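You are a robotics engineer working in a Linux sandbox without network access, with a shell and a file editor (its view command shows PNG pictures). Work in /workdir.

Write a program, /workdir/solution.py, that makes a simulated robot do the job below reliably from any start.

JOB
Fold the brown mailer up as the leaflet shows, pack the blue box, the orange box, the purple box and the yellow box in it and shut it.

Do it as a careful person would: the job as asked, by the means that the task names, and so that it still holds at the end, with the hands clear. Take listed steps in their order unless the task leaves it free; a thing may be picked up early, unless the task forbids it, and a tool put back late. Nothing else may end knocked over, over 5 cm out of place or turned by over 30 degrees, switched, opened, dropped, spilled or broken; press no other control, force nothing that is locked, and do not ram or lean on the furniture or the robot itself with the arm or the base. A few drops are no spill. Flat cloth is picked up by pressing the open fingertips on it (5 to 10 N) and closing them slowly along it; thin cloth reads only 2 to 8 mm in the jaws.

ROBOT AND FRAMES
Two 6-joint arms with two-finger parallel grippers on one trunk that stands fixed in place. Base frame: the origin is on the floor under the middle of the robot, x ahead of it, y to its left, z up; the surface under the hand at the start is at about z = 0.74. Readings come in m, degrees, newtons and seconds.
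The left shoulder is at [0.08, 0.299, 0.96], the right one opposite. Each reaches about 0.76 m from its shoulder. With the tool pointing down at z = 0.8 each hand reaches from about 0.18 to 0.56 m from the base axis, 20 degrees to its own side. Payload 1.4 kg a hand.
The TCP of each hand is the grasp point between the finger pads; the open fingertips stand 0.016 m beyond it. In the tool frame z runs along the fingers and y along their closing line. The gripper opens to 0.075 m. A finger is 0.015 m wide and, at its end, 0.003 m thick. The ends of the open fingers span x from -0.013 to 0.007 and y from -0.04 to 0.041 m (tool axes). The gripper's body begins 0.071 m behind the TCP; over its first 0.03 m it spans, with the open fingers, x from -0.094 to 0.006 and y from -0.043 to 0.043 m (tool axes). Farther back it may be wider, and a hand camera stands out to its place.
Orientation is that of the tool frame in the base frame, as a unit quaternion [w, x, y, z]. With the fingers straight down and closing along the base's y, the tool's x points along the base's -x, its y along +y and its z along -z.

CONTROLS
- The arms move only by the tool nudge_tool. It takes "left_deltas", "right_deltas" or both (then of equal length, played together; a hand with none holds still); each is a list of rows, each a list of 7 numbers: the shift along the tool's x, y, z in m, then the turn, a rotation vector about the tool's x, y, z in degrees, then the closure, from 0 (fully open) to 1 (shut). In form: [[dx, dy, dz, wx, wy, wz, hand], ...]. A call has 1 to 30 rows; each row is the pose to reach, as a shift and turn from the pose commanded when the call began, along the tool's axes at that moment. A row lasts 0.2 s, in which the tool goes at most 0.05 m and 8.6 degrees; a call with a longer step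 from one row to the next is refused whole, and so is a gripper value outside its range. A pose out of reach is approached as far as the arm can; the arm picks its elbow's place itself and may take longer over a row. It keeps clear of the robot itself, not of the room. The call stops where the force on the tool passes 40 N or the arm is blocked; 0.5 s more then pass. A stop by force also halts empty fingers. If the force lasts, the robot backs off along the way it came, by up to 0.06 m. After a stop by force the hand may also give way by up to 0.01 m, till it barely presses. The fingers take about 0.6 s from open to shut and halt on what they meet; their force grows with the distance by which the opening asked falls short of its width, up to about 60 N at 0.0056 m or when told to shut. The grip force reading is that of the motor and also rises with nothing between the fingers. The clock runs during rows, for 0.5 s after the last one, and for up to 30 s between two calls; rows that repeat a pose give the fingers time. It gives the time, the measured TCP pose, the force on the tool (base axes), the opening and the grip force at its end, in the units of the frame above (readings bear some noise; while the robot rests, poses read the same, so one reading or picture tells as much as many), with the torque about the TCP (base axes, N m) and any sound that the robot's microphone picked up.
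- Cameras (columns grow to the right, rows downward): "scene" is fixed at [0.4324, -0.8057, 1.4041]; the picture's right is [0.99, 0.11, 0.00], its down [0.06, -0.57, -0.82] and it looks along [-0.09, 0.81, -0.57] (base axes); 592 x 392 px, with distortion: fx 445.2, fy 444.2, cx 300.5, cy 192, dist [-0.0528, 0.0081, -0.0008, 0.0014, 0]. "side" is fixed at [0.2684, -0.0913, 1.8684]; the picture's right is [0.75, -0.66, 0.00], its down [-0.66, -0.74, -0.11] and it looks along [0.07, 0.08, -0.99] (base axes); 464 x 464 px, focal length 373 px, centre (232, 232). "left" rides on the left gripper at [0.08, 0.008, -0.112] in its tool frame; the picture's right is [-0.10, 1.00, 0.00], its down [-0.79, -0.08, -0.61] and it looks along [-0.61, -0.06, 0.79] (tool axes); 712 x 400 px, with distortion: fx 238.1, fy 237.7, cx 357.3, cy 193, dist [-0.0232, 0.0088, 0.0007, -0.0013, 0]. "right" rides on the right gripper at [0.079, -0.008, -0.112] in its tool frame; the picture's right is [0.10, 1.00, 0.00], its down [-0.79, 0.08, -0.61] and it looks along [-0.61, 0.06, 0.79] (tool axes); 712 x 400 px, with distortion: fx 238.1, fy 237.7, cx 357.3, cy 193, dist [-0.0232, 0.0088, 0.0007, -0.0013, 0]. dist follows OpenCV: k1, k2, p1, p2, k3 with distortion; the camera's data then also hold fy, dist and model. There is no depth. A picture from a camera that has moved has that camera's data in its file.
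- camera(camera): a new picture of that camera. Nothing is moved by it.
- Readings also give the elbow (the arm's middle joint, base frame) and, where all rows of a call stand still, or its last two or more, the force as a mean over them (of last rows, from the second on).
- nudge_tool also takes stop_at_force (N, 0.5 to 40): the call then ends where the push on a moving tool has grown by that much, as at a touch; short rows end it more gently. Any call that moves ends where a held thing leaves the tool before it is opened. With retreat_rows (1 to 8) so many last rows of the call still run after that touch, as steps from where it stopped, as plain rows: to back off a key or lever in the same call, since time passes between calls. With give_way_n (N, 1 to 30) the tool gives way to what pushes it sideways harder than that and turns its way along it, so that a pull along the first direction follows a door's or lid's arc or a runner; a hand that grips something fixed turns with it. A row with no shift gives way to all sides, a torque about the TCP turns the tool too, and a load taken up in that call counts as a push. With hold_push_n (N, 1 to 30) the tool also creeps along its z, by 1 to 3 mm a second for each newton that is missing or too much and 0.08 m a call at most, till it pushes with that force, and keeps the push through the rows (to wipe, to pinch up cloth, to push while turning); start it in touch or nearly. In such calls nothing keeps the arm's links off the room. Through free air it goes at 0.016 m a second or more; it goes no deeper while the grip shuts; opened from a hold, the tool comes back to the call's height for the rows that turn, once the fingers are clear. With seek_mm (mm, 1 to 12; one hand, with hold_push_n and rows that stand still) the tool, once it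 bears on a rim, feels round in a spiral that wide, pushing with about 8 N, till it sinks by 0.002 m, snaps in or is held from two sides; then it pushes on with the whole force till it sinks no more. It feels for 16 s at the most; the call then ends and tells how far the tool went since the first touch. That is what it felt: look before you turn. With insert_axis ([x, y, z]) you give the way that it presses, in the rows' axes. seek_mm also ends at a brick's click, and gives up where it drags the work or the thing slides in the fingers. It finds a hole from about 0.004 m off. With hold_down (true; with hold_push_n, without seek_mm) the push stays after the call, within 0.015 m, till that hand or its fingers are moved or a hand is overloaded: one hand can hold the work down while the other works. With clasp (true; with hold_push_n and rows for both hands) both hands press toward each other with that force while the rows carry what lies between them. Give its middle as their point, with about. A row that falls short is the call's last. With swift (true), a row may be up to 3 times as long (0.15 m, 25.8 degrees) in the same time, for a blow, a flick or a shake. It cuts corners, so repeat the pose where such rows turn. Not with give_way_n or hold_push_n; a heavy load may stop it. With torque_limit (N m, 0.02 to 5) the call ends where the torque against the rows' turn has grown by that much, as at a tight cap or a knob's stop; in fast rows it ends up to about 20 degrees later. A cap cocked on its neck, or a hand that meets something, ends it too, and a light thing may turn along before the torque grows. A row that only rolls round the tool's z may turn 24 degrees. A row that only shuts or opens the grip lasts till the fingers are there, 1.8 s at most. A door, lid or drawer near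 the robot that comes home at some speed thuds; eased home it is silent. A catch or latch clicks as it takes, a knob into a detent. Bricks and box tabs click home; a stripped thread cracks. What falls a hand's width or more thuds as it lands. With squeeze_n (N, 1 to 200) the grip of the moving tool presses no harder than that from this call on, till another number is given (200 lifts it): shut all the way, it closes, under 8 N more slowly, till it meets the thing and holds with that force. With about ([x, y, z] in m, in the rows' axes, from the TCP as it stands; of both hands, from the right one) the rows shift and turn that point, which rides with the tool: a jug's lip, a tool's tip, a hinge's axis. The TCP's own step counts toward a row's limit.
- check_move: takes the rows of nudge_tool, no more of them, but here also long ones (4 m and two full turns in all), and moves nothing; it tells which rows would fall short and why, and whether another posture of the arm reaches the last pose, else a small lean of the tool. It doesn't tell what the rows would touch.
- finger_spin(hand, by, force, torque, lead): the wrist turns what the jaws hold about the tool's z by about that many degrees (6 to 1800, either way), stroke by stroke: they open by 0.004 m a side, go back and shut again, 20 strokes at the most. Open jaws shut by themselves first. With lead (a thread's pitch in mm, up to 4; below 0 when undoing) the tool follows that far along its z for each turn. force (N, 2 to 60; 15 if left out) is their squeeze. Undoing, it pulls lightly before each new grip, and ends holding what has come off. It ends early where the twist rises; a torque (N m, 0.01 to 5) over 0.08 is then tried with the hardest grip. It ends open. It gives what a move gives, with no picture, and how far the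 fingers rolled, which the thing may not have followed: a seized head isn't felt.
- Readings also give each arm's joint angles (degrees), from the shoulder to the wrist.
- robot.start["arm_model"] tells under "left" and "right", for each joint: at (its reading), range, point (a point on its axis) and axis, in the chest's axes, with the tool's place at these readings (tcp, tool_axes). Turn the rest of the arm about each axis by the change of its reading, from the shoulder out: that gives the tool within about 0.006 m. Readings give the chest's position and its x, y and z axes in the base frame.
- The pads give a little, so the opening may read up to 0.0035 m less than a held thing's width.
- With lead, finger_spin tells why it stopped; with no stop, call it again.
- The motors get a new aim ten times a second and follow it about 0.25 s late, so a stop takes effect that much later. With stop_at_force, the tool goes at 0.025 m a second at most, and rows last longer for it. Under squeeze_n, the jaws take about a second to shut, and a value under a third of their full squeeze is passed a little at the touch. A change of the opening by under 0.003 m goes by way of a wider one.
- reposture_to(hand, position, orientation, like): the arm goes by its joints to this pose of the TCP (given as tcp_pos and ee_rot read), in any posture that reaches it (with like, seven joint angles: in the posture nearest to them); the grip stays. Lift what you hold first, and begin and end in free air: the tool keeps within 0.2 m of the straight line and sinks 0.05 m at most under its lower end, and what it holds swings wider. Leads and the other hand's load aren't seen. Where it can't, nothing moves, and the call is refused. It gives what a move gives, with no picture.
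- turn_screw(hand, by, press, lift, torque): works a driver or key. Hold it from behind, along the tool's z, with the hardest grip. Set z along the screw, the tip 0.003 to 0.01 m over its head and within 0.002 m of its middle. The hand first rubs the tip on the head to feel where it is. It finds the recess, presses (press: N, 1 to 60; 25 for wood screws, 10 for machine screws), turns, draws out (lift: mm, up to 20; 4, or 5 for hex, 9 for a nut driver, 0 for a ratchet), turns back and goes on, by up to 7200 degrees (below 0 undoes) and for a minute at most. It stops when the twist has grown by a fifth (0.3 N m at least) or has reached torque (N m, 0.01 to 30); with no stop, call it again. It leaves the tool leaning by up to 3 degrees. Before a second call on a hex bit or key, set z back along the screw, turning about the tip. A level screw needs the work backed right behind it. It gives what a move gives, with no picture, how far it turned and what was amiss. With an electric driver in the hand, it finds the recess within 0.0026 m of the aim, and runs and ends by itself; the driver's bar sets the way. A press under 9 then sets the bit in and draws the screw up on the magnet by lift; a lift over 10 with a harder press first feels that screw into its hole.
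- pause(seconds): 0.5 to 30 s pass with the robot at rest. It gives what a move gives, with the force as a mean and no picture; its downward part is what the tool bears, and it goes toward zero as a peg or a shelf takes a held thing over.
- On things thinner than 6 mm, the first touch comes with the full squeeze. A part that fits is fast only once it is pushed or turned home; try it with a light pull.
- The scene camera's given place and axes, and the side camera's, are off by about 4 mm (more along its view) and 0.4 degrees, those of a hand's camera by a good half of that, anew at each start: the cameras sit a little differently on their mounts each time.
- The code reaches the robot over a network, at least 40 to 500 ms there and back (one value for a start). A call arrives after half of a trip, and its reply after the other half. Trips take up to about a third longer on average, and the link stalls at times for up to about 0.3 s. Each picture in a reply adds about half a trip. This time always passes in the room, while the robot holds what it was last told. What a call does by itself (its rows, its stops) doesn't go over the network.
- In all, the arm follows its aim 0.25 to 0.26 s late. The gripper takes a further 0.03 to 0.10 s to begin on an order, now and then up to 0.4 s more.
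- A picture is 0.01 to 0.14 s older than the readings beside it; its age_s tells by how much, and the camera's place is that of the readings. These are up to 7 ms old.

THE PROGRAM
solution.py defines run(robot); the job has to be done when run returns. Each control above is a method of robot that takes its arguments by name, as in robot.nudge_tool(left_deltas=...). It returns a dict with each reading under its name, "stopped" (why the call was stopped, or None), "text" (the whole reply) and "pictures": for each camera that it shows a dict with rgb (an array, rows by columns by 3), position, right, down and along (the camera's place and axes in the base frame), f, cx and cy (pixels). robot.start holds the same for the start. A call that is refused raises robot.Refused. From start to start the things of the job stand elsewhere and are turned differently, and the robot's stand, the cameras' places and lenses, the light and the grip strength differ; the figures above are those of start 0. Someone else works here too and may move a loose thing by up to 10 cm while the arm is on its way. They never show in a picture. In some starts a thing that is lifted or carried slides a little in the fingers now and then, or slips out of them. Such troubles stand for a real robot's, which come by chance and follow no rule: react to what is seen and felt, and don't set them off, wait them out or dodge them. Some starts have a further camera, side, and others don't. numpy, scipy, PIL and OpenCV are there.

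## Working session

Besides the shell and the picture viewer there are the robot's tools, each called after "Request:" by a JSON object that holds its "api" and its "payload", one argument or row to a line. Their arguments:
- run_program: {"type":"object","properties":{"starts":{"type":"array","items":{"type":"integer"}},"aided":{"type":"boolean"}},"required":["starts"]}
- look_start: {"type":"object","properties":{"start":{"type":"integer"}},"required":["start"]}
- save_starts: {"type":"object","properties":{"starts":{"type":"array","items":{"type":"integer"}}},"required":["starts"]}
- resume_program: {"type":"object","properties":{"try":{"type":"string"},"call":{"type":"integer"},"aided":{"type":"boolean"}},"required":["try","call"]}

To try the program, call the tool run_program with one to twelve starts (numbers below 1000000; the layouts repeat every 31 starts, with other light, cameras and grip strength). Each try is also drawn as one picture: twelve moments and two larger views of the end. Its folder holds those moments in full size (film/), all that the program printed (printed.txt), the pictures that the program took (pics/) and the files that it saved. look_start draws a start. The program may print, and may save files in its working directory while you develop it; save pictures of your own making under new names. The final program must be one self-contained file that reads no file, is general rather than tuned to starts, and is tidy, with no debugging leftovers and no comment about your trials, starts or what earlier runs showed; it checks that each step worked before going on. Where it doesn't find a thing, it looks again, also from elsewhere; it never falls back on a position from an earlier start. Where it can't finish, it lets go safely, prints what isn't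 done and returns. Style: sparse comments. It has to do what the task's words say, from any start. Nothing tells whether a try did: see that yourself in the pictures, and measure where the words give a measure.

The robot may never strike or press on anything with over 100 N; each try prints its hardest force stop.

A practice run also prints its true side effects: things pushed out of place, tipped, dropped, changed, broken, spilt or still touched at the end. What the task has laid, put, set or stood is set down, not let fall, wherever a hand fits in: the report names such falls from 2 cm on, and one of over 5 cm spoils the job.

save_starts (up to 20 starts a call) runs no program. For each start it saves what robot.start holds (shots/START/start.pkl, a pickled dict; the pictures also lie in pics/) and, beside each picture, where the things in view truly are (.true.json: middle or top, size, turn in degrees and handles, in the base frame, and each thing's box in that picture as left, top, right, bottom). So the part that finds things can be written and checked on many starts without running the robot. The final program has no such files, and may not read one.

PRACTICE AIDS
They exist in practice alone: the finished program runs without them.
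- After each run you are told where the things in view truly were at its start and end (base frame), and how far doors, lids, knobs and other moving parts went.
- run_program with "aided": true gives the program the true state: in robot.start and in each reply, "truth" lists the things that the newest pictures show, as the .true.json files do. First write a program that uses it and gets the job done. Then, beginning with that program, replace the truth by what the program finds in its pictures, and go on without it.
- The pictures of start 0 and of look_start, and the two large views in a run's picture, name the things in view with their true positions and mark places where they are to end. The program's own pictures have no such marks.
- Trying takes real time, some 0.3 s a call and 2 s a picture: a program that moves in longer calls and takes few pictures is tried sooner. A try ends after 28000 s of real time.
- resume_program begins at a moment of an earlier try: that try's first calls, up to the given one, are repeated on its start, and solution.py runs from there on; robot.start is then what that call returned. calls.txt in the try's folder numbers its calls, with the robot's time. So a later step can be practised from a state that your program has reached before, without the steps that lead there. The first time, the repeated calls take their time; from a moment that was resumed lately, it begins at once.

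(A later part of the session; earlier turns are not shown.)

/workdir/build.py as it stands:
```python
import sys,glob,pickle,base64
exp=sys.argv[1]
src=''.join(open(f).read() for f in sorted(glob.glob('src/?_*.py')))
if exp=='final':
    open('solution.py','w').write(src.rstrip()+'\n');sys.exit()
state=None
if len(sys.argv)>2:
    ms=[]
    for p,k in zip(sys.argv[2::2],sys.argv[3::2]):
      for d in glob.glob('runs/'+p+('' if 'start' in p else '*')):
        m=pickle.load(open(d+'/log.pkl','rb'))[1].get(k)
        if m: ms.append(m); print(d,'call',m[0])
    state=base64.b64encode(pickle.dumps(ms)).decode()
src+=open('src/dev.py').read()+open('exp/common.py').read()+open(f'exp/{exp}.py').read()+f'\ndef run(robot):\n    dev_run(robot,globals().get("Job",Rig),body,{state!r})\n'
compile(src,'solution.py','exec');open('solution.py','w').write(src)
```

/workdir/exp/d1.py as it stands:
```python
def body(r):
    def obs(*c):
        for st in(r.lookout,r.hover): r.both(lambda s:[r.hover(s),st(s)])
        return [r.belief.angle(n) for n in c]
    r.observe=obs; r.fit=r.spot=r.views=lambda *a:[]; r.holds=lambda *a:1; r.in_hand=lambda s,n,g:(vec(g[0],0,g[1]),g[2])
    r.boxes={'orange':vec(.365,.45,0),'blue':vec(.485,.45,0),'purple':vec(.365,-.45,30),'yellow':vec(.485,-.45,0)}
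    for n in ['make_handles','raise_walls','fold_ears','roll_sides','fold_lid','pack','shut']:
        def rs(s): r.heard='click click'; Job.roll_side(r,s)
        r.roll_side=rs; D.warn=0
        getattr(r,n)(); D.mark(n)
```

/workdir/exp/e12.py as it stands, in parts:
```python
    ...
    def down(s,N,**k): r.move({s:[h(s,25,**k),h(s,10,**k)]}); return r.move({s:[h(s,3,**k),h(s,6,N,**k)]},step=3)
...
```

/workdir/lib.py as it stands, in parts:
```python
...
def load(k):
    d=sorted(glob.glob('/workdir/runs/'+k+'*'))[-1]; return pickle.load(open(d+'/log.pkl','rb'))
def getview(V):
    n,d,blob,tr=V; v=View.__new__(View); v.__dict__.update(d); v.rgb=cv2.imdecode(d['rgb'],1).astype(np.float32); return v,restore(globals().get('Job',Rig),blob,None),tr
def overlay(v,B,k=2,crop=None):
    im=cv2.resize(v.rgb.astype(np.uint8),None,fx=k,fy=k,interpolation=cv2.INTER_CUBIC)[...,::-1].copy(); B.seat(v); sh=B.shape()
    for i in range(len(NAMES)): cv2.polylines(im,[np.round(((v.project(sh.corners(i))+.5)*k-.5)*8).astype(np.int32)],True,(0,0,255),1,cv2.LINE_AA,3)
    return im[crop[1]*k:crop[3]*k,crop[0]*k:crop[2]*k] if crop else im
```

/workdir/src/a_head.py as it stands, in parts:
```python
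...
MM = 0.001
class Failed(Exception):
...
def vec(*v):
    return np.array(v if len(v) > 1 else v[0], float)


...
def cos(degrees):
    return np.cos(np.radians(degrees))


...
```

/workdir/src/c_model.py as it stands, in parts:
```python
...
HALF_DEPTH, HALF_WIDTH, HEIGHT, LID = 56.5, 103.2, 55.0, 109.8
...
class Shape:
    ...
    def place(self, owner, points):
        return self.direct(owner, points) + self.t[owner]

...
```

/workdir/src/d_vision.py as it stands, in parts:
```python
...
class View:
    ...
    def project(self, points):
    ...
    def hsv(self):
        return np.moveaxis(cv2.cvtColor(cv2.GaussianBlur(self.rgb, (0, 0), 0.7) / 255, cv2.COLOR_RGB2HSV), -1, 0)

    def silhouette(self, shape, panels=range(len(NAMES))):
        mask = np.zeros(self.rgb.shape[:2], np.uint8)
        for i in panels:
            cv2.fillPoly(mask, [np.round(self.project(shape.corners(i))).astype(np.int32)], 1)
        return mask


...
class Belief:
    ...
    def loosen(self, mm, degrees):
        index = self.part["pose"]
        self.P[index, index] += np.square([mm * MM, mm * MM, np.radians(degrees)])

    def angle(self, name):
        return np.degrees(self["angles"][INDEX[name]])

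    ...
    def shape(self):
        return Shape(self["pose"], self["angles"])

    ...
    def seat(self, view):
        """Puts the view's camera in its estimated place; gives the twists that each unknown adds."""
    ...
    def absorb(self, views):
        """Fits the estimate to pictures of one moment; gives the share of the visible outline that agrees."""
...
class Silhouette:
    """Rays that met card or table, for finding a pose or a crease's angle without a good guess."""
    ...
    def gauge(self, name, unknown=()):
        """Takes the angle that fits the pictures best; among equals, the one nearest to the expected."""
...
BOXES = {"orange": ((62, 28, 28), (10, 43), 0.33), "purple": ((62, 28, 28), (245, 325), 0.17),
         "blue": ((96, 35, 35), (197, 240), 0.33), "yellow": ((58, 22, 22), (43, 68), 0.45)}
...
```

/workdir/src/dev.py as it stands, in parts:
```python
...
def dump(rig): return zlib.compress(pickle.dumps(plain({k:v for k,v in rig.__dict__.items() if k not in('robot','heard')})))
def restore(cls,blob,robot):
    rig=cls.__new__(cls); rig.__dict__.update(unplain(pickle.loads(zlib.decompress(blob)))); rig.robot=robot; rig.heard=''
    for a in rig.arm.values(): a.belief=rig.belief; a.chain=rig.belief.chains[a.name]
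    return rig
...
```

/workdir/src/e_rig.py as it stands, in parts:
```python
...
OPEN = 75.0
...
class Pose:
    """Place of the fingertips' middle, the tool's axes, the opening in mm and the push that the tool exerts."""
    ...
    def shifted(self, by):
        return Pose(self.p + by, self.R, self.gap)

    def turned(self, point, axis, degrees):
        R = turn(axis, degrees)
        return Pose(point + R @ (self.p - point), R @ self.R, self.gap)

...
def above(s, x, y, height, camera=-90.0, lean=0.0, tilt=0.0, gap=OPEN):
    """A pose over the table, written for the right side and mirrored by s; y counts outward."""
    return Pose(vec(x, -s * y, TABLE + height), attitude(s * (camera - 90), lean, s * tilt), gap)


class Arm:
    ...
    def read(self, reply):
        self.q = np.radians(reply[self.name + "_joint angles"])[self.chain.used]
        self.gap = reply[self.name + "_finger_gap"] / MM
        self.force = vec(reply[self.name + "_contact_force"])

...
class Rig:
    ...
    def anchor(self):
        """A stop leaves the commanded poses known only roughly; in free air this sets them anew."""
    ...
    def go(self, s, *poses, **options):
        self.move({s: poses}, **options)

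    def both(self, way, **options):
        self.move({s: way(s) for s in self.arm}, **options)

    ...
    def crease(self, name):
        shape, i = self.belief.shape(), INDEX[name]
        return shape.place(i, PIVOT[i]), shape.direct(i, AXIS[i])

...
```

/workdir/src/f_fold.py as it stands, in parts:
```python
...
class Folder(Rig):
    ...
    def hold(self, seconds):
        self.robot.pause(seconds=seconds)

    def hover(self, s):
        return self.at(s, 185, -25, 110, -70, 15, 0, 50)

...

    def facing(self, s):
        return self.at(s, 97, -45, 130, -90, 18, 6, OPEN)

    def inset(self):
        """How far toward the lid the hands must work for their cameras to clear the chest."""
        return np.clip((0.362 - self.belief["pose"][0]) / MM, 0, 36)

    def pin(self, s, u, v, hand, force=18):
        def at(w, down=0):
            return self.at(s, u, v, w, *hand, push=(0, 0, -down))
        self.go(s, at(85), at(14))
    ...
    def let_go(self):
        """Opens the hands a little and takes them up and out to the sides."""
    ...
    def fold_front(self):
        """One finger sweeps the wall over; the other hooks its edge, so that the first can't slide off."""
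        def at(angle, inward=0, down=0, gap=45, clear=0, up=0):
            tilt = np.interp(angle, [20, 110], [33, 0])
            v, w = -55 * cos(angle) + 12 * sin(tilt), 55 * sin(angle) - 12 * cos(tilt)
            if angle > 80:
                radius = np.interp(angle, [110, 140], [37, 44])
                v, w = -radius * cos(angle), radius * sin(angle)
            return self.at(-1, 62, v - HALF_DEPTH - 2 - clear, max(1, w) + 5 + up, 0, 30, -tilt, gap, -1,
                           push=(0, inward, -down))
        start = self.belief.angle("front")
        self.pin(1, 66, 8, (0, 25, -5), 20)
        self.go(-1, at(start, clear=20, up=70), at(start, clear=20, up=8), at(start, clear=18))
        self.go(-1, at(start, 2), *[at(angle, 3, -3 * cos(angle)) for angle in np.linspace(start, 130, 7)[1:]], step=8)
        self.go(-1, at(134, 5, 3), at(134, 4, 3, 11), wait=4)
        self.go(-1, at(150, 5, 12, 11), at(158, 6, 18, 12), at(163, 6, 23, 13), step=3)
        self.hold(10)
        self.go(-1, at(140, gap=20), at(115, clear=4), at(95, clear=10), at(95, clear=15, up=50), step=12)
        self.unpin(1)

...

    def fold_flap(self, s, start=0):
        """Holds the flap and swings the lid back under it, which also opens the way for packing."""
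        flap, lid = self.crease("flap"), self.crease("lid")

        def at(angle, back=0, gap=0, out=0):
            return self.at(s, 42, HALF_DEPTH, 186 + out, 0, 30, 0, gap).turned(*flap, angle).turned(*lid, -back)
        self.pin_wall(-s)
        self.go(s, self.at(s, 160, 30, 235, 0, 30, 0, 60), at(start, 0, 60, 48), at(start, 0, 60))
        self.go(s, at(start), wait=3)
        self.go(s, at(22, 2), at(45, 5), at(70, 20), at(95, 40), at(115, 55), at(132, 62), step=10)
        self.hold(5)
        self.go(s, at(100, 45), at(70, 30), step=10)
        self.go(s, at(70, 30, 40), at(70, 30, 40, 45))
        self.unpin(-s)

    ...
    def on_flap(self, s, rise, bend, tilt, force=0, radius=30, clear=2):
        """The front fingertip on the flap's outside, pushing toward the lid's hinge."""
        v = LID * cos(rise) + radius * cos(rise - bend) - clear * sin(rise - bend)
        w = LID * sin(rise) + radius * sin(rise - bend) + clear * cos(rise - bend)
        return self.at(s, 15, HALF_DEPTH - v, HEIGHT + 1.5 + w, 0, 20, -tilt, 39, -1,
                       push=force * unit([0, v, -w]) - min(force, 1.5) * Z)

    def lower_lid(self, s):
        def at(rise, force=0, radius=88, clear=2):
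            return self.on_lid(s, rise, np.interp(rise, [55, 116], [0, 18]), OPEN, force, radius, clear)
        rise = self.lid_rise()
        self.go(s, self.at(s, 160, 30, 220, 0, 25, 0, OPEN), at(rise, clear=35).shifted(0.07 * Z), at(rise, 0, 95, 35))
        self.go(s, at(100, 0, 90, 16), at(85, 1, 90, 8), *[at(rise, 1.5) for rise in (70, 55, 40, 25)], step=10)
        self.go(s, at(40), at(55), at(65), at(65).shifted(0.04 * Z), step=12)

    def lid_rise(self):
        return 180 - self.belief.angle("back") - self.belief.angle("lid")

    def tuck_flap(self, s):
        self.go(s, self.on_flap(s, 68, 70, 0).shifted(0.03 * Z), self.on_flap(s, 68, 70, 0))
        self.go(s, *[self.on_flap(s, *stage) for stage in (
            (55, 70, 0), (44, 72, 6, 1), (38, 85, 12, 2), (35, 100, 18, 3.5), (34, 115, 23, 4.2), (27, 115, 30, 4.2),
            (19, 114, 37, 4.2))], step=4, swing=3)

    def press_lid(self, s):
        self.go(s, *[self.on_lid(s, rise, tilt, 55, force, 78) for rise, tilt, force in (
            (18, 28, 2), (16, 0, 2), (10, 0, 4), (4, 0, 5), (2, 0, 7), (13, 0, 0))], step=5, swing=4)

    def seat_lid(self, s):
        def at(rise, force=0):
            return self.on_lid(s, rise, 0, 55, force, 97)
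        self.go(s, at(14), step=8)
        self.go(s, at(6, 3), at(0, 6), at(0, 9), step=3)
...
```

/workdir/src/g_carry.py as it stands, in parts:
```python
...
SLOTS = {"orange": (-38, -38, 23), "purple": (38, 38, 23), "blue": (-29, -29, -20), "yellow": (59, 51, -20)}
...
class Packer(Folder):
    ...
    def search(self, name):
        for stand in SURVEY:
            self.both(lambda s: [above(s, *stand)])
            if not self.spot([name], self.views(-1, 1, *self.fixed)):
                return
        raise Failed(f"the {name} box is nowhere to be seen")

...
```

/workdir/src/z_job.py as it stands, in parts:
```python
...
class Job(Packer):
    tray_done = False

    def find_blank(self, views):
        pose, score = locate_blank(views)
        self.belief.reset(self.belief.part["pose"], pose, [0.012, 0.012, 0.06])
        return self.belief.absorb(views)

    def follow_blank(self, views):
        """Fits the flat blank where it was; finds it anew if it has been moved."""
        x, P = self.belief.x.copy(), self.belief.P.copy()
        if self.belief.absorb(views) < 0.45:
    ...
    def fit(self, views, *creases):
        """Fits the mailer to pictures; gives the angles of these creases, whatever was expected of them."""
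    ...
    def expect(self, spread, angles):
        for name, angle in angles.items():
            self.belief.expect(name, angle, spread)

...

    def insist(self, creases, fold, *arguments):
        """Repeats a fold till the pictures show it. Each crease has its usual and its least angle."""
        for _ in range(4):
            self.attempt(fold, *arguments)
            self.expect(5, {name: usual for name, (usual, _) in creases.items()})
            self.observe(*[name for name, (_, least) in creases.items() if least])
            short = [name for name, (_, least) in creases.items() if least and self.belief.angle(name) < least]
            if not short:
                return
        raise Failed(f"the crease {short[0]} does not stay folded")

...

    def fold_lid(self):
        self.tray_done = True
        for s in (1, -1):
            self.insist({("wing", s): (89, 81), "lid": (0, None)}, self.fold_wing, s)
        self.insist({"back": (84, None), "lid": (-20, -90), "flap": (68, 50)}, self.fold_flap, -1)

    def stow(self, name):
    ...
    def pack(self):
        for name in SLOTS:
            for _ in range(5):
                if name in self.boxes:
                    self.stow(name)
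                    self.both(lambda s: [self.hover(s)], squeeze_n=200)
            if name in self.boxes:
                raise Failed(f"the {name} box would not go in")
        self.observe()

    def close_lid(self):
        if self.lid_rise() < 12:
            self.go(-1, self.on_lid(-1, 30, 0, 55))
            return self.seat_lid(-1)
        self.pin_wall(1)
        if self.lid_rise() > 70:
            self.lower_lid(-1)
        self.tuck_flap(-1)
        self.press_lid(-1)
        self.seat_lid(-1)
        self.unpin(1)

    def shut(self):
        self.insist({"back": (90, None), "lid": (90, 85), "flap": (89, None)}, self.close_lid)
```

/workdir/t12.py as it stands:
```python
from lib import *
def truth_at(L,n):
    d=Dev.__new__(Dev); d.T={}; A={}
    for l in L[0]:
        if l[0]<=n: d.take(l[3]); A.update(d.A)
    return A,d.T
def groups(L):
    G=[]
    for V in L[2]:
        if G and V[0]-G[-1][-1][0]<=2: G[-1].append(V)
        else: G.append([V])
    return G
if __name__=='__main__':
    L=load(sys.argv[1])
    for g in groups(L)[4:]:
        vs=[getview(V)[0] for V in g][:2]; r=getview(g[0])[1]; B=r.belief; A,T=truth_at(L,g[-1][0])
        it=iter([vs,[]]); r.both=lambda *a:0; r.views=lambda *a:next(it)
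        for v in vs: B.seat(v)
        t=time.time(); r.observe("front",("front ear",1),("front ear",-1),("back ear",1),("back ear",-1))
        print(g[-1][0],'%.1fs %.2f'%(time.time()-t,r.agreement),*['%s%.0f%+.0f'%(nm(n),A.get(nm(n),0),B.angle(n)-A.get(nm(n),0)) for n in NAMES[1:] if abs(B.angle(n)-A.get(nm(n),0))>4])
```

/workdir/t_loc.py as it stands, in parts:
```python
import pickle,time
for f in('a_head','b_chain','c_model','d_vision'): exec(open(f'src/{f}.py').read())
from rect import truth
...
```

```bash
cd /workdir && grep -A6 'fold_flap' runs/096*/dev.txt | grep -v 'pic\|^--\|mark' | cut -c9-120; cat t14.py; cat lib.py; cat dry.py
```

```text
_start0/dev.txt:455 fold_flap -1 M(2 4 0) B83 L-20 T68 rbe90
_start0/dev.txt-  |462#101 0.83 
_start0/dev.txt-481 lower_in True [-37.4  24.4  16. ] yaw 0
_start0/dev.txt-501 lower_in True [40.6 25.7 16. ] yaw 0
_start0/dev.txt-521 lower_in True [-34.7 -17.6  19. ] yaw -1
_start0/dev.txt-541 lower_in True [ 51.3 -19.1  13. ] yaw -1
_start1/dev.txt:420 fold_flap -1 M(0 -3 0) B84 L-21 T70
_start1/dev.txt-  |427#94 0.85 
_start1/dev.txt-446 lower_in True [-43.  23.  16.] yaw 0
_start1/dev.txt-466 lower_in True [39. 25. 16.] yaw 0
_start1/dev.txt-486 lower_in True [-32. -21.  19.] yaw 0
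_start1/dev.txt-506 lower_in True [ 54. -21.  13.] yaw 0
_start2/dev.txt:416 fold_flap -1 M(-3 -1 0) B83 L-21 T70
_start2/dev.txt-  |423#93 0.80 T-23
_start2/dev.txt:433 fold_flap -1 M(-4 1 -1) L-43 T75
_start2/dev.txt-  |440#97 0.82 
_start2/dev.txt-459 lower_in True [-40.9  25.6  16. ] yaw 0
_start2/dev.txt-479 lower_in True [41.3 21.5 16. ] yaw 0
_start2/dev.txt-499 lower_in True [-29.4 -19.   19. ] yaw 0
_start2/dev.txt-519 lower_in True [ 60.8 -20.9  13. ] yaw -1
_start3/dev.txt:448 fold_flap -1 M(-1 -6 0) B85 L-25 T71 ri85 rt94
_start3/dev.txt-  |455#101 0.83 rt-12 ri+13
_start3/dev.txt-474 lower_in True [-36.  19.  16.] yaw 0
_start3/dev.txt-494 lower_in True [42. 22. 16.] yaw 0
_start3/dev.txt-514 lower_in True [-32. -18.  19.] yaw 0
_start3/dev.txt-534 lower_in True [ 56. -18.  13.] yaw 0
_start5/dev.txt:416 fold_flap -1 M(1 4 0) B85 L-23 T70 ri87 rt93
_start5/dev.txt-  |423#93 0.85 rt-11 ri+11
_start5/dev.txt-442 lower_in True [-37.4  24.4  16. ] yaw 2
_start5/dev.txt-462 lower_in True [41.5 26.7 16. ] yaw 0
_start5/dev.txt-482 lower_in True [-29.6 -20.5  19. ] yaw 0
_start5/dev.txt-502 lower_in True [ 53.3 -18.1  13. ] yaw 0
_start6/dev.txt:419 fold_flap -1 M(-1 7 0) B83 L-21 T70
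_start6/dev.txt-  |426#93 0.85 
_start6/dev.txt-445 lower_in True [-38.  28.  16.] yaw 1
_start6/dev.txt-465 lower_in True [42. 27. 16.] yaw 0
_start6/dev.txt-485 lower_in True [-31. -17.  19.] yaw 0
_start6/dev.txt-505 lower_in True [ 56. -17.  13.] yaw -1
_start8/dev.txt:426 fold_flap -1 M(-3 9 0) B83 L-21 T69 rbe90
_start8/dev.txt-  |433#96 0.80 T-22
_start8/dev.txt:443 fold_flap -1 M(-3 9 -1) L-42 T73
_start8/dev.txt-  |450#100 0.82 
_start8/dev.txt-469 lower_in True [-40.4  22.3  16. ] yaw 1
_start8/dev.txt-489 lower_in True [41.5 26.7 16. ] yaw 1
_start8/dev.txt-509 lower_in True [-31.7 -18.6  19. ] yaw 1
_start8/dev.txt-529 lower_in True [ 51.3 -18.1  13. ] yaw 0
_start9/dev.txt:418 fold_flap -1 M(0 0 0) B84 L-22 T71 rbe90
_start9/dev.txt-  |425#93 0.86 
_start9/dev.txt-444 lower_in True [-44.  24.  16.] yaw 0
_start9/dev.txt-464 lower_in True [40. 28. 16.] yaw 0
_start9/dev.txt-484 lower_in True [-33. -15.  19.] yaw -1
_start9/dev.txt-504 lower_in True [ 49. -15.  13.] yaw 0
from t12 import *
L=load('094'); V=L[2]
r=getview(V[0])[1]; B=r.belief; vs=[getview(x)[0] for x in V]
for v in vs: B.seat(v)
r.expect(.1,{('wing',1):88.2,('wing',-1):28.9,'lid':-1.1,'back':89})
r.fit(vs)
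cv2.imwrite('v/a.png',np.vstack([np.hstack([overlay(vs[2],B,2,(0,80,350,400)),overlay(vs[3],B,2,(362,80,712,400))]),np.hstack([overlay(vs[4],B,2,(70,40,420,360)),overlay(vs[5],B,2,(300,40,650,360))])]))
import pickle,glob,zlib,time,sys
for _f in sorted(glob.glob('/workdir/src/?_*.py')): exec(compile(open(_f).read(),_f,'exec'))
exec(open('/workdir/src/dev.py').read())
def load(k):
    d=sorted(glob.glob('/workdir/runs/'+k+'*'))[-1]; return pickle.load(open(d+'/log.pkl','rb'))
def getview(V):
    n,d,blob,tr=V; v=View.__new__(View); v.__dict__.update(d); v.rgb=cv2.imdecode(d['rgb'],1).astype(np.float32); return v,restore(globals().get('Job',Rig),blob,None),tr
def overlay(v,B,k=2,crop=None):
    im=cv2.resize(v.rgb.astype(np.uint8),None,fx=k,fy=k,interpolation=cv2.INTER_CUBIC)[...,::-1].copy(); B.seat(v); sh=B.shape()
    for i in range(len(NAMES)): cv2.polylines(im,[np.round(((v.project(sh.corners(i))+.5)*k-.5)*8).astype(np.int32)],True,(0,0,255),1,cv2.LINE_AA,3)
    return im[crop[1]*k:crop[3]*k,crop[0]*k:crop[2]*k] if crop else im
"""dry.py exp [x y yaw] : kinematic dry run of exp body"""
from lib import *
from scipy.spatial import cKDTree
import io
def cyl(a,b,r,n=10,d=.012):
    a,b=vec(a),vec(b);z=unit(b-a);x=unit(np.cross(z,[.3,.5,.81]));y=np.cross(z,x);t=np.linspace(0,2*np.pi,n,endpoint=False)
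    ring=np.outer(np.cos(t),x)+np.outer(np.sin(t),y)
    return np.vstack([a+(b-a)*k+r*ring for k in np.linspace(0,1,int(np.linalg.norm(b-a)/d)+2)]+[a+.5*r*ring,b+.5*r*ring])
def hand_pts(gap,s):
    F=[]
    for d in np.arange(0,78,4.):
        lo=-8-.66*d; th=3+.25*d
        for x in np.linspace(lo,7,int((7-lo)/5)+1):
            for k in(-1,1): F+=[(x,k*gap/2,-d),(x,k*(gap/2+th),-d)]
    Bd=[(x,y,z) for x in np.linspace(-94,6,11) for y in np.linspace(-43,43,9) for z in(-87,-101)]
    o=np.vstack([vec(Bd)*MM,cyl((-.044,0,-.1),(-.044,0,-.21),.03),cyl((-.02,0,-.128),(.088,-s*.008,-.128),.013,6,.008)])
    return vec(F)*MM,o
def arm_pts(ch,q,gap,s):
    p,R,ax,pt=ch.fk(q);F,H=hand_pts(gap,s)
    A=np.vstack([cyl(pt[4]+.01*ax[4],pt[4]-.06*ax[4],.031),cyl(pt[3]-.035*ax[3],pt[3]+.035*ax[3],.033),cyl(pt[3],pt[4]-.03*ax[4],.03),cyl(pt[2],pt[3],.033),cyl(pt[2]-.04*ax[2],pt[2]+.04*ax[2],.04)])
    return F@R.T+p,H@R.T+p,A,cyl(pt[1],pt[2],.035)
def boxd(P,lo,hi): return np.linalg.norm(np.maximum(0,np.maximum(vec(lo)-P,P-vec(hi))),axis=1).min()
import os; VERB=os.environ.get('F')
CO,_v,_u=np.nonzero(MASKS[:,::3,::3]); CP=np.c_[_u*3-300,_v*3-300,0*_u+1.5]*MM
class Fake:
    Refused=RuntimeError
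    def __init__(s,n=16):
        s.start=pickle.load(open(f'shots/{n}/start.pkl','rb')); s.rep=dict(s.start); s.n=0; s.T={}; s.A=__import__('collections').defaultdict(lambda:90); s.frames=[]; s.quiet=False; s.out=s.keep=None; s.marks={}
    def say(s,*a):
        if not s.quiet: print(*a)
    def mark(s,n): s.say('== mark',n)
    def tr(s): return ''
    def pause(s,**k): return s.rep
    def nudge_tool(s,**kw):
        s.n+=1; r=s.rig; bad=[]; arms={}
        for k,a in r.arm.items():
            rows=kw.get(a.name+'_deltas')
            if rows:
                d=np.diff(np.vstack([np.zeros(7),rows]),axis=0)
                Rs=[np.eye(3)]+[expm(np.radians(w[3:6])) for w in rows]
                if np.linalg.norm(d[:,:3],axis=1).max()>.05 or max(np.linalg.norm(logm(u.T@v)) for u,v in zip(Rs,Rs[1:]))>.15: bad.append('LONGROW')
                m=max(a.trace,key=lambda t:t[1])
                if m[1]>.001: bad.append('%s MISS %.0f q%s'%(a.name,m[1]*1000,np.degrees(m[0]).round()))
                lim=min(min((t[0]-a.chain.low).min(),(a.chain.high-t[0]).min()) for t in a.trace)
                if lim<.06 and m[1]<=.001: bad.append('%s LIMIT'%a.name)
                ld=np.degrees(a.chain.yielding(a.aim,a.goal.push))
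                ld=abs(np.degrees(a.lead(a.goal.push))).max()/(abs(ld).max()+1e-9)
                if 0<ld<.93: bad.append('LEAD%.2f'%ld)
                arms[k]=a.trace; a.trace=[]
                s.rep[a.name+'_joint angles']=np.insert(np.degrees(a.aim),2,0); s.rep[a.name+'_finger_gap']=a.goal.gap*MM
        n=max(map(len,arms.values())); da=dc=dt=9; fr_=0; touch={}; tree=cKDTree(r.belief.shape().place(CO,CP))
        for i in sorted(set(list(range(0,n,3))+[n-1])):
            P={k:arm_pts(a.chain,*( (arms[k][i][0],arms[k][i][2]) if k in arms else (a.sent,a.goal.gap)),k) for k,a in r.arm.items()}
            da=min(da,cKDTree(np.vstack(P[1])).query(np.vstack(P[-1]),distance_upper_bound=.06)[0].min())
            for k in arms:
                dc=min(dc,boxd(np.vstack(P[k][:3]),(-.08,-.44,.80),(.168,.44,.85))); P[k]=arm_pts(r.arm[k].chain,arms[k][i][3],arms[k][i][2],k)
                for j,lim in((0,float(VERB or 3)*MM),(1,.012),(2,.015)):
                    d,ix=tree.query(P[k][j],distance_upper_bound=lim)
                    for o in set(CO[ix[d<lim]]):
                        if j or VERB: key='LR'[k>0]+'fha'[j]+':'+nm(NAMES[o]); touch[key]=min(touch.get(key,9),d[d<lim][CO[ix[d<lim]]==o].min())
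                A_=np.vstack(P[k][:3]); fr_=max(fr_,(A_[:,0]-(A_[:,2]-TABLE)*.55).max())
                dt=min(dt,np.vstack(P[k][1:3])[:,2].min()-TABLE)
        if da<.035: bad.append('arms %.0f'%(da*1000))
        if dc<.035: bad.append('chest %.0f'%(dc*1000))
        if fr_>float(os.environ.get('FAR',9)): bad.append('far %.0f'%(fr_*1000))
        if dt<.015: bad.append('table %.0f'%(dt*1000))
        bad+=['%s %.0f'%(k,v*1000) for k,v in touch.items()]
        s.frames.append((P,r.belief.x.copy()))
        if bad:
            fr=[f for f in traceback.extract_stack() if f.name not in('move','mv','mv2','nudge_tool','go','both')][-1]
            s.warn=getattr(s,'warn',0)+1
            if s.warn<400: print(s.n,'%s:%d'%(fr.name,fr.lineno),*bad)
        s.rep.update(text='',stopped=None); return s.rep
def _rows(self,poses,f=Arm.rows):
    self.trace=[];sv=self.solve
    def solve(pose,seed):
        q,m=sv(pose,seed); self.trace.append((q+self.chain.yielding(q,pose.push),m,pose.gap,q)); return q,m
    self.solve=solve; o=f(self,poses); del self.solve; return o
Arm.rows=_rows
def draw(r,calls,out='v/a.png'):
    from mont import mont
    ims=[]
    for c in calls:
        P,x=r.robot.frames[c-1]; r.belief.x=x; sh=r.belief.shape()
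        L=lambda p:(p-vec(*x[:2],TABLE))@expm(Z*x[2])/MM
        for i,j,oy in((0,1,270),(0,2,370),(1,2,370)):
            im=np.full((400,500,3),255,np.uint8); px=lambda p:np.round(L(p)[:,[i,j]]*[1,-1]+[250,oy]).astype(np.int32)
            for k,col in((-1,(200,100,0)),(1,(0,0,200))):
                for u,v in px(np.vstack(P[k])): cv2.circle(im,(int(u),int(v)),1,col,-1)
            for n,o in enumerate(OUTLINE): cv2.polylines(im,[px(sh.place(n,np.c_[o,0*o[:,0]+1.5]*MM))],True,(0,120,0),1,cv2.LINE_AA)
            cv2.putText(im,str(c),(3,14),0,.5,(0,0,0)); ims.append(im)
    mont(ims,3,.8,out)
def make(x=.38,y=0,yaw=-90):
    global D
    D=Fake(); r=D.rig=globals().get('Job',Rig)(D); r.belief.x[:3]=(x,y,np.radians(yaw))
    r.look=lambda *a,**k:200; r.view=lambda *a:None
    for s,a in r.arm.items():
        a.q=a.solve(r.at(s,170,0,100,-45,20),a.q)[0]; D.rep[a.name+'_joint angles']=np.insert(np.degrees(a.q),2,0); a.adopt()
    return r
if __name__=='__main__':
    for f in('common',sys.argv[1]): exec(compile(open(f'exp/{f}.py').read(),f,'exec'))
    calib=loud=lambda *a:0
    r=make(*map(float,sys.argv[2:5])); body(r); print(D.n,'calls')
    if sys.argv[5:]: draw(r,list(map(int,sys.argv[5:])))
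```

```bash
cd /workdir && cat > t16.py <<'E'
from lib import *
ims=[]
for run,k in(('096_start2',93),('096_start8',96)):
    V=load(run)[2][k-3:k+1]
    r=getview(V[-1])[1]; B=r.belief; vs=[getview(x)[0] for x in V]
    for v in vs: B.seat(v)
    print([ (n,round(B.angle(n))) for n in('back','lid','flap')])
    S=Silhouette(vs,B); x,P=B.x.copy(),B.P.copy()
    S.gauge('lid',['flap']); S.gauge('flap'); print([ (n,round(B.angle(n))) for n in('back','lid','flap')])
    B.x,B.P=x,P; B.loosen(8,3); print(B.absorb(vs),[ (n,round(B.angle(n))) for n in('back','lid','flap')])
    S.gauge('lid',['flap']); S.gauge('flap'); print([ (n,round(B.angle(n))) for n in('back','lid','flap')])
    B.absorb(vs)
    ims=[overlay(v,B,1) for v in vs]
cv2.imwrite('v/a.png',np.vstack([np.hstack(ims[:2]),np.hstack(ims[2:])]))
E
python3 t16.py
```

```text
[('back', 84), ('lid', -20), ('flap', 68)]
[('back', 84), ('lid', -23), ('flap', 47)]
0.7797101449275362 [('back', 84), ('lid', -21), ('flap', 73)]
[('back', 84), ('lid', -21), ('flap', 34)]
[('back', 84), ('lid', -20), ('flap', 68)]
[('back', 84), ('lid', -20), ('flap', 47)]
0.8022941970310391 [('back', 84), ('lid', -20), ('flap', 74)]
[('back', 84), ('lid', -20), ('flap', 47)]
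```

View /workdir/v/a.png

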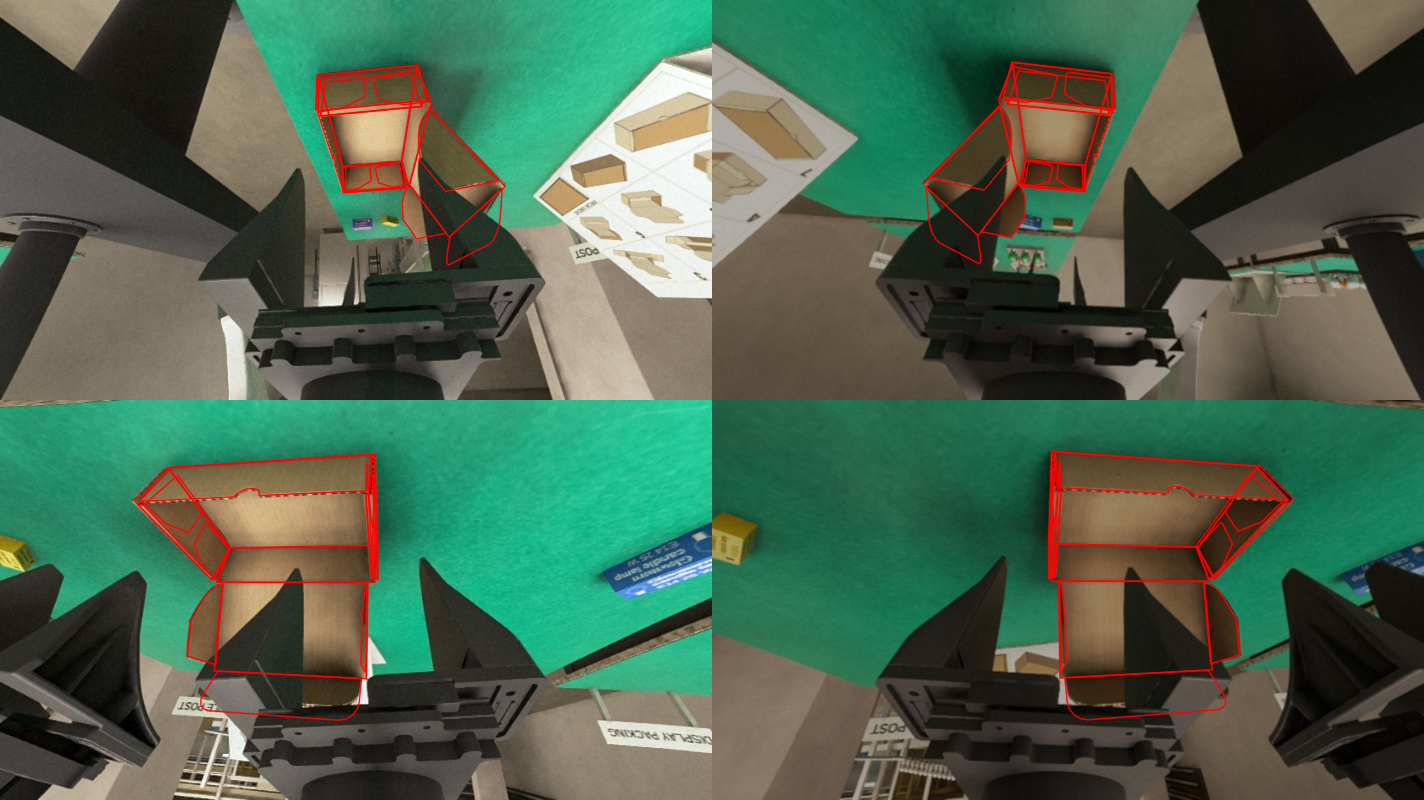

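```bash
cd /workdir && grep -h -B1 'mark pack' runs/096*/dev.txt | grep '|'; cat > t17.py <<'E'
from lib import *
import re
ims=[]
for d in sorted(glob.glob('runs/096*')):
    L=open(d+'/dev.txt').read(); k=int(re.findall(r'#(\d+) ',L[:L.index('mark pack')])[-1])
    V=load(d[5:])[2]
    ims.append(np.vstack([getview(V[k-1])[0].rgb[20:220,110:400,::-1],getview(V[k])[0].rgb[20:220,312:602,::-1]]))
cv2.imwrite('v/a.png',np.vstack([np.hstack(ims[:4]),np.hstack(ims[4:])]))
E
python3 t17.py
```

```text
  |549#121 0.75 L+6
  |514#114 0.76 L+5
  |527#117 0.81 
  |542#121 0.78 rt-13 ri+13
  |510#113 0.77 L+6 rt-12 ri+12
  |513#113 0.77 
  |537#120 0.82 
  |512#113 0.80 [ WARN:0@1.578] global loadsave.cpp:1063 imwrite_ Unsupported depth image for selected encoder is fallbacked to CV_8U.
```

View /workdir/v/a.png

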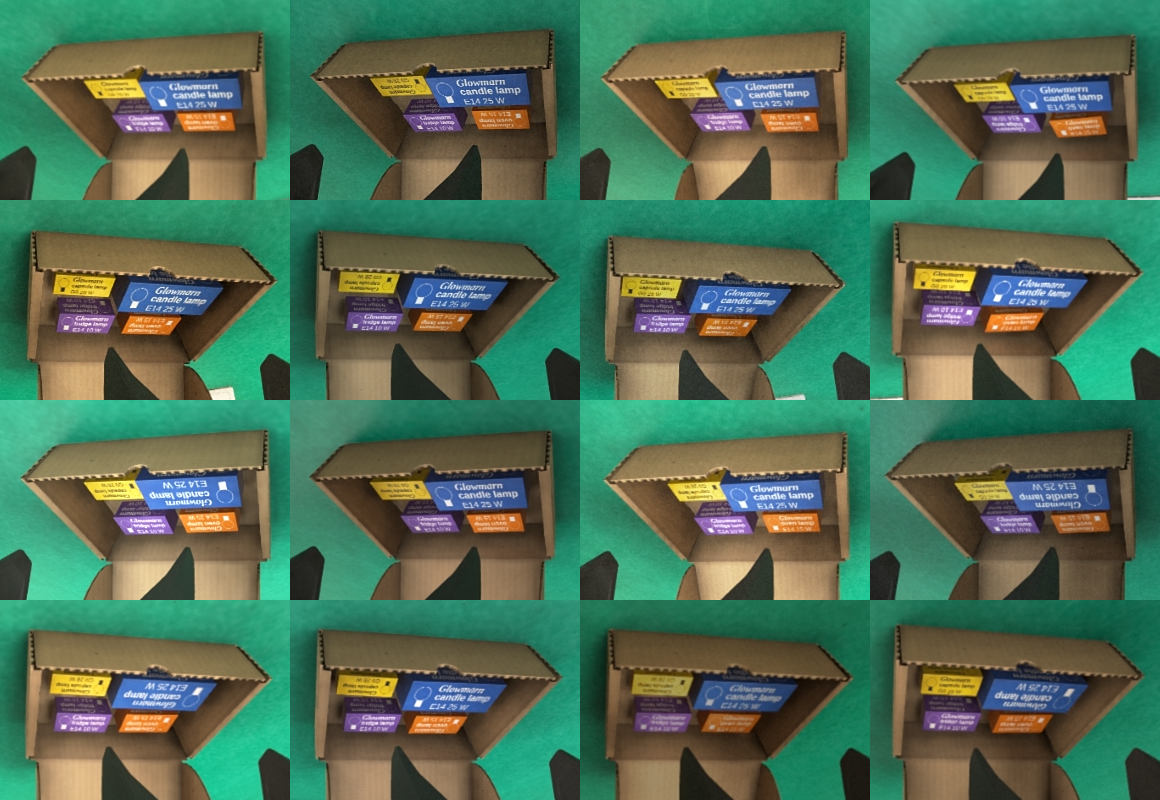

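```bash
cd /workdir && cat > t17.py <<'E'
from lib import *
import re
np.set_printoptions(precision=2)
out=[]
for d in sorted(glob.glob('runs/096*')):
    L=open(d+'/dev.txt').read(); V=load(d[5:])[2]
    for m in('mark fold_lid','mark pack'):
        k=int(re.findall(r'#(\d+) ',L[:L.index(m)])[-1])
        r=getview(V[k])[1]; vs=[getview(x)[0] for x in V[k-3:k+1]]
        for v in vs: r.belief.seat(v)
        r.fit(vs); out.append((m,dump(r),V[k-1:k+1]))
pickle.dump(out,open('v/pack.pkl','wb'))
E
python3 t17.py; cat > t18.py <<'E'
from lib import *
np.set_printoptions(precision=2)
for m,b,V in pickle.load(open('v/pack.pkl','rb')):
    r=restore(Job,b,None); sh=r.belief.shape()
    for x in V[:1]:
        v=getview(x)[0]; r.belief.seat(v); h,s,val=v.hsv(); k=v.silhouette(sh,[0,1,2])>0
        o='%s card h%s s%s'%(m[5:9],np.percentile(h[k],[3,50,90]).round(),np.percentile(s[k],[50,97]))
        for n,(_,u,vv) in SLOTS.items() if 'pack' in m else ():
            a,b_,c=BOXES[n][0]; g=np.stack(np.meshgrid(np.linspace(-.4,.4,15)*a+u,np.linspace(-.4,.4,7)*b_+vv,[c+3]),-1)[:,:,0]
            px=v.project(sh.place(0,g*MM)).round().astype(int)
            o+=' %s h%.0f s%.2f'%(n[0],np.median(h[px[...,1],px[...,0]]),np.percentile(s[px[...,1],px[...,0]],60))
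        print(o)
E
python3 t18.py
```

```text
fold card h[32. 34. 43.] s[0.45 0.51]
pack card h[ 27.  41. 221.] s[0.45 0.8 ] o h28 s0.73 p h282 s0.31 b h218 s0.52 y h49 s0.76
fold card h[32. 35. 45.] s[0.41 0.49]
pack card h[ 26.  43. 221.] s[0.42 0.8 ] o h27 s0.75 p h272 s0.39 b h219 s0.59 y h48 s0.76
fold card h[30. 33. 38.] s[0.46 0.53]
pack card h[ 25.  36. 223.] s[0.46 0.77] o h26 s0.75 p h289 s0.29 b h219 s0.49 y h48 s0.68
fold card h[32. 34. 46.] s[0.38 0.47]
pack card h[ 26.  45. 222.] s[0.39 0.77] o h27 s0.74 p h268 s0.34 b h219 s0.56 y h50 s0.73
fold card h[34. 36. 49.] s[0.36 0.44]
pack card h[ 28.  47. 222.] s[0.36 0.74] o h31 s0.67 p h268 s0.39 b h218 s0.58 y h53 s0.64
fold card h[30. 31. 44.] s[0.41 0.47]
pack card h[ 25.  42. 228.] s[0.42 0.78] o h26 s0.76 p h276 s0.37 b h221 s0.54 y h45 s0.71
fold card h[31. 34. 40.] s[0.43 0.49]
pack card h[ 26.  39. 224.] s[0.43 0.75] o h28 s0.70 p h275 s0.38 b h219 s0.52 y h51 s0.65
fold card h[32. 35. 43.] s[0.37 0.47]
pack card h[ 25.  41. 224.] s[0.38 0.76] o h26 s0.72 p h265 s0.38 b h220 s0.56 y h50 s0.63
```

```bash
cd /workdir && cat > ed.py <<'E'
def sub(f,a,b,n=1):
    p='src/'+f+'.py'; s=open(p).read(); assert s.count(a)==n,(f,a[:60],s.count(a)); open(p,'w').write(s.replace(a,b))
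def func(f,name,new):
    import re
    p='src/'+f+'.py'; s=open(p).read(); m=re.search(r'^( *)def %s\(.*\n(?:\1 .*\n|\n(?=\1 ))*'%name,s+'\n'*(not s.endswith('\n')),re.M); assert m,name
    open(p,'w').write(s[:m.start()]+(new.strip('\n')+'\n' if new else '')+s[m.end()+(not new):])
E
cat > p.py <<'E'
from ed import *
func('e_rig','look','')
func('d_vision','spread','')
sub('e_rig','''    def both(self, way''','''    def track(self, s, *poses, **options):
        """Goes through poses against a resistance, aiming beyond each by what the last one fell short."""
        lead = 0 * X
        for pose in poses:
            self.go(s, Pose(pose.p + lead, pose.R, pose.gap, pose.push), **options)
            lead = np.clip(lead + 0.7 * (pose.p - self.arm[s].pose().p), -0.012, 0.012)

    def both(self, way''')
func('f_fold','facing','''
    def facing(self, s):
        return self.at(s, 97, -45, 130, -90, 18, 6, OPEN)

    def high_view(self, s):
        return self.at(s, 155, 75, 235, 0, 25, 0, OPEN)

    def low_view(self, s):
        return self.at(s, 155, -25, 110, 0, 52, 0, OPEN)
''')
func('f_fold','pin','''
    def pin(self, s, u, v, hand, force=18, back=0):
        def at(w, share=0):
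            return self.at(s, u, v, w, *hand, push=share * vec(0, -back, -force))
        self.go(s, at(85), at(14))
        self.go(s, at(3), at(6, 0.5), step=4)
        self.go(s, at(6, 1))
''')
sub('f_fold','self.pin(1, 66, 8, (0, 25, -5), 20)','self.pin(1, 66, 8, (0, 25, -5), 25, 1.5)')
sub('f_fold','''*[at(angle, 3, -3 * cos(angle)) for angle in np.linspace(start, 130, 7)[1:]], step=8)''','''*[at(angle, 2 + angle / 40, -3 * cos(angle))
                                    for angle in np.linspace(start, 130, 7)[1:]], step=8)''')
func('f_fold','tuck_flap','''
    def tuck_flap(self, s):
        """Bends the flap in past the front wall, then holds it there while the other finger brings the lid down."""
        def at(v, w, tilt, inward, down):
            return self.at(s, 15, v, w, 0, 20, -tilt, 39, -1, push=(0, inward, -down))

        def bend(rise, more, *hand):
            return self.on_flap(s, 34 + rise * (start - 34), more + np.clip(self.belief.angle("flap"), 55, 80), *hand)
        start = np.clip(self.lid_rise(), 34, 70)
        self.go(s, bend(1.3, 0, 0).shifted(0.03 * Z), bend(1.3, 0, 0))
        self.go(s, bend(0.8, 0, 0), bend(0.4, 2, 6, 1), bend(0.15, 15, 12, 2), step=4, swing=3)
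        self.track(s, at(-43, 88, 22, 2.6, 2), at(-45, 78, 30, 2.2, 3), at(-47, 71, 30, 2, 3.5), at(-49, 65, 30, 1.8, 4),
                   at(-53, 65, 16, 1.5, 5), step=4, swing=3)
''')
sub('f_fold','def fold_flap(self, s, start=0):','def fold_flap(self, s):')
sub('f_fold','at(start, 0, 60, 48), at(start, 0, 60))\n        self.go(s, at(start), wait=3)\n        self.go(s, at(22, 2), at(45, 5), at(70, 20), at(95, 40), at(115, 55), at(132, 62), step=10)\n        self.hold(5)\n        self.go(s, at(100, 45), at(70, 30), step=10)',
 'at(*start, 60, 48), at(*start, 60))\n        self.go(s, at(*start), wait=3)\n        self.go(s, *[at(*stage) for stage in stages if stage > start], at(132, 62), step=10)\n        self.hold(5)\n        self.go(s, at(100, 45), at(70, 30), step=10)')
sub('f_fold','''        flap, lid = self.crease("flap"), self.crease("lid")

        def at(angle, back=0, gap=0, out=0):
            return self.at(s, 42, HALF_DEPTH, 186 + out, 0, 30, 0, gap).turned(*flap, angle).turned(*lid, -back)
''','''        hinge, axis = self.crease("lid")

        def at(angle, back, gap=0, out=0):
            upright = self.at(s, 42, HALF_DEPTH, 186 + out, 0, 30, 0, gap)
            return upright.turned(hinge + LID * MM * Z, axis, angle).turned(hinge, axis, -back)
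        start = self.belief.angle("flap"), self.lid_rise() - 90
        stages = (22, 2), (45, 5), (70, 20), (95, 40), (115, 55)
''')
sub('z_job','''    tray_done = False

''','')
func('z_job','observe','''
    def observe(self, *creases, stand=None):
        views = []
        for place in (self.lookout, stand or self.hover):
            self.both(lambda s: [self.hover(s), place(s)])
            views += self.views(-1, 1)
            self.anchor()
        self.both(lambda s: [self.hover(s)])
        self.fit(views, *creases)
        return views
''')
sub('z_job','def insist(self, creases, fold, *arguments):','def insist(self, creases, fold, *arguments, stand=None):')
sub('z_job','creases.items() if least])\n','creases.items() if least], stand=stand)\n')
func('z_job','fold_lid','''
    def fold_lid(self):
        for s in (1, -1):
            self.insist({("wing", s): (89, 81), "lid": (0, None)}, self.fold_wing, s, stand=self.facing)
        self.insist({"back": (84, None), "lid": (-20, -90), "flap": (68, 50)}, self.fold_flap, -1, stand=self.high_view)
''')
sub('z_job','''                raise Failed(f"the {name} box would not go in")
        self.observe()''','''                raise Failed(f"the {name} box would not go in")
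        self.observe(stand=self.facing)''')
sub('z_job','''            self.lower_lid(-1)
''','''            self.lower_lid(-1)
            self.expect(3, {"back": 90, "lid": 30})
''')
func('z_job','shut','''
    def shut(self):
        self.insist({"back": (90, None), "lid": (90, 85), "flap": (89, -90)}, self.close_lid, stand=self.low_view)

    def withdraw(self):
        with suppress(Failed):
            self.both(lambda s: [above(s, 0.36, 0.28, 0.2)], squeeze_n=200)


def run(robot):
    job = Job(robot)
    steps = [("finding the things", job.survey), ("clearing the space for folding", job.make_room),
             ("laying the blank square", job.square_blank), ("lifting the blank's ends", job.make_handles),
             ("raising the front and back walls", job.raise_walls), ("folding the ears in", job.fold_ears),
             ("rolling and locking the side walls", job.roll_sides), ("folding the lid's wings and flap", job.fold_lid),
             ("packing the boxes", job.pack), ("shutting the lid", job.shut)]
    try:
        while steps:
            steps[0][1]()
            steps.pop(0)
    except (Failed, robot.Refused) as trouble:
        print(f"Stopped: {trouble}. Not done: {'; '.join(name for name, _ in steps)}.")
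        job.let_go()
    job.withdraw()
''')
E
python3 p.py; sed -i "s/^def est(B).*/def est(B): return ' '.join('%s%.0f'%(nm(n),B.angle(n)) for n in NAMES if abs(B.angle(n))>1)/" src/dev.py; sed -i 's/def obs(\*c):/def obs(*c,stand=None):/; s/in(r.lookout,r.hover)/in(r.lookout,stand or r.hover,r.hover)/' exp/d1.py; python3 dry.py d1 .39 0 -90 | tail -32
```

```text
156 pin:33 Rh:rw 11 Rh:L 11 Ra:T 5
171 unpin:37 Rh:rw 11 Rh:L 10 Ra:T 5 Rh:T 8
== mark roll_sides
205 crimp_wing:281 Rh:rw 11
206 crimp_wing:283 Rh:rw 10
207 crimp_wing:284 Rh:rw 11
219 twist_wing:273 arms 33
222 crimp_wing:281 Lh:lw 11
223 crimp_wing:283 Lh:lw 10
224 crimp_wing:284 Lh:lw 11
235 fold_flap:315 Lh:lw 1 Lh:T 1 Lh:L 1
236 fold_flap:317 Lh:lw 2 Lh:L 1 Lh:T 0
== mark fold_lid
267 lower_in:186 Ra:T 5
268 lower_in:186 Ra:T 1
269 lower_in:190 Ra:T 1
270 lower_in:192 Ra:T 2
271 lower_in:193 Ra:T 2
299 lower_in:186 Ra:T 12
300 lower_in:186 Ra:T 9
301 lower_in:190 Ra:T 9
302 lower_in:192 Ra:T 12
303 lower_in:193 Ra:T 8
== mark pack
312 lower_lid:338 Lh:T 7
321 track:190 Lh:T 4
322 press_lid:359 Lh:T 1
323 seat_lid:365 Lh:T 8
324 seat_lid:366 Lh:T 1
325 seat_lid:368 Lh:T 1
== mark shut
329 calls
```

```bash
cd /workdir && python3 build.py j3 096_start1 pack
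```

```text
runs/096_start1 call 514
```

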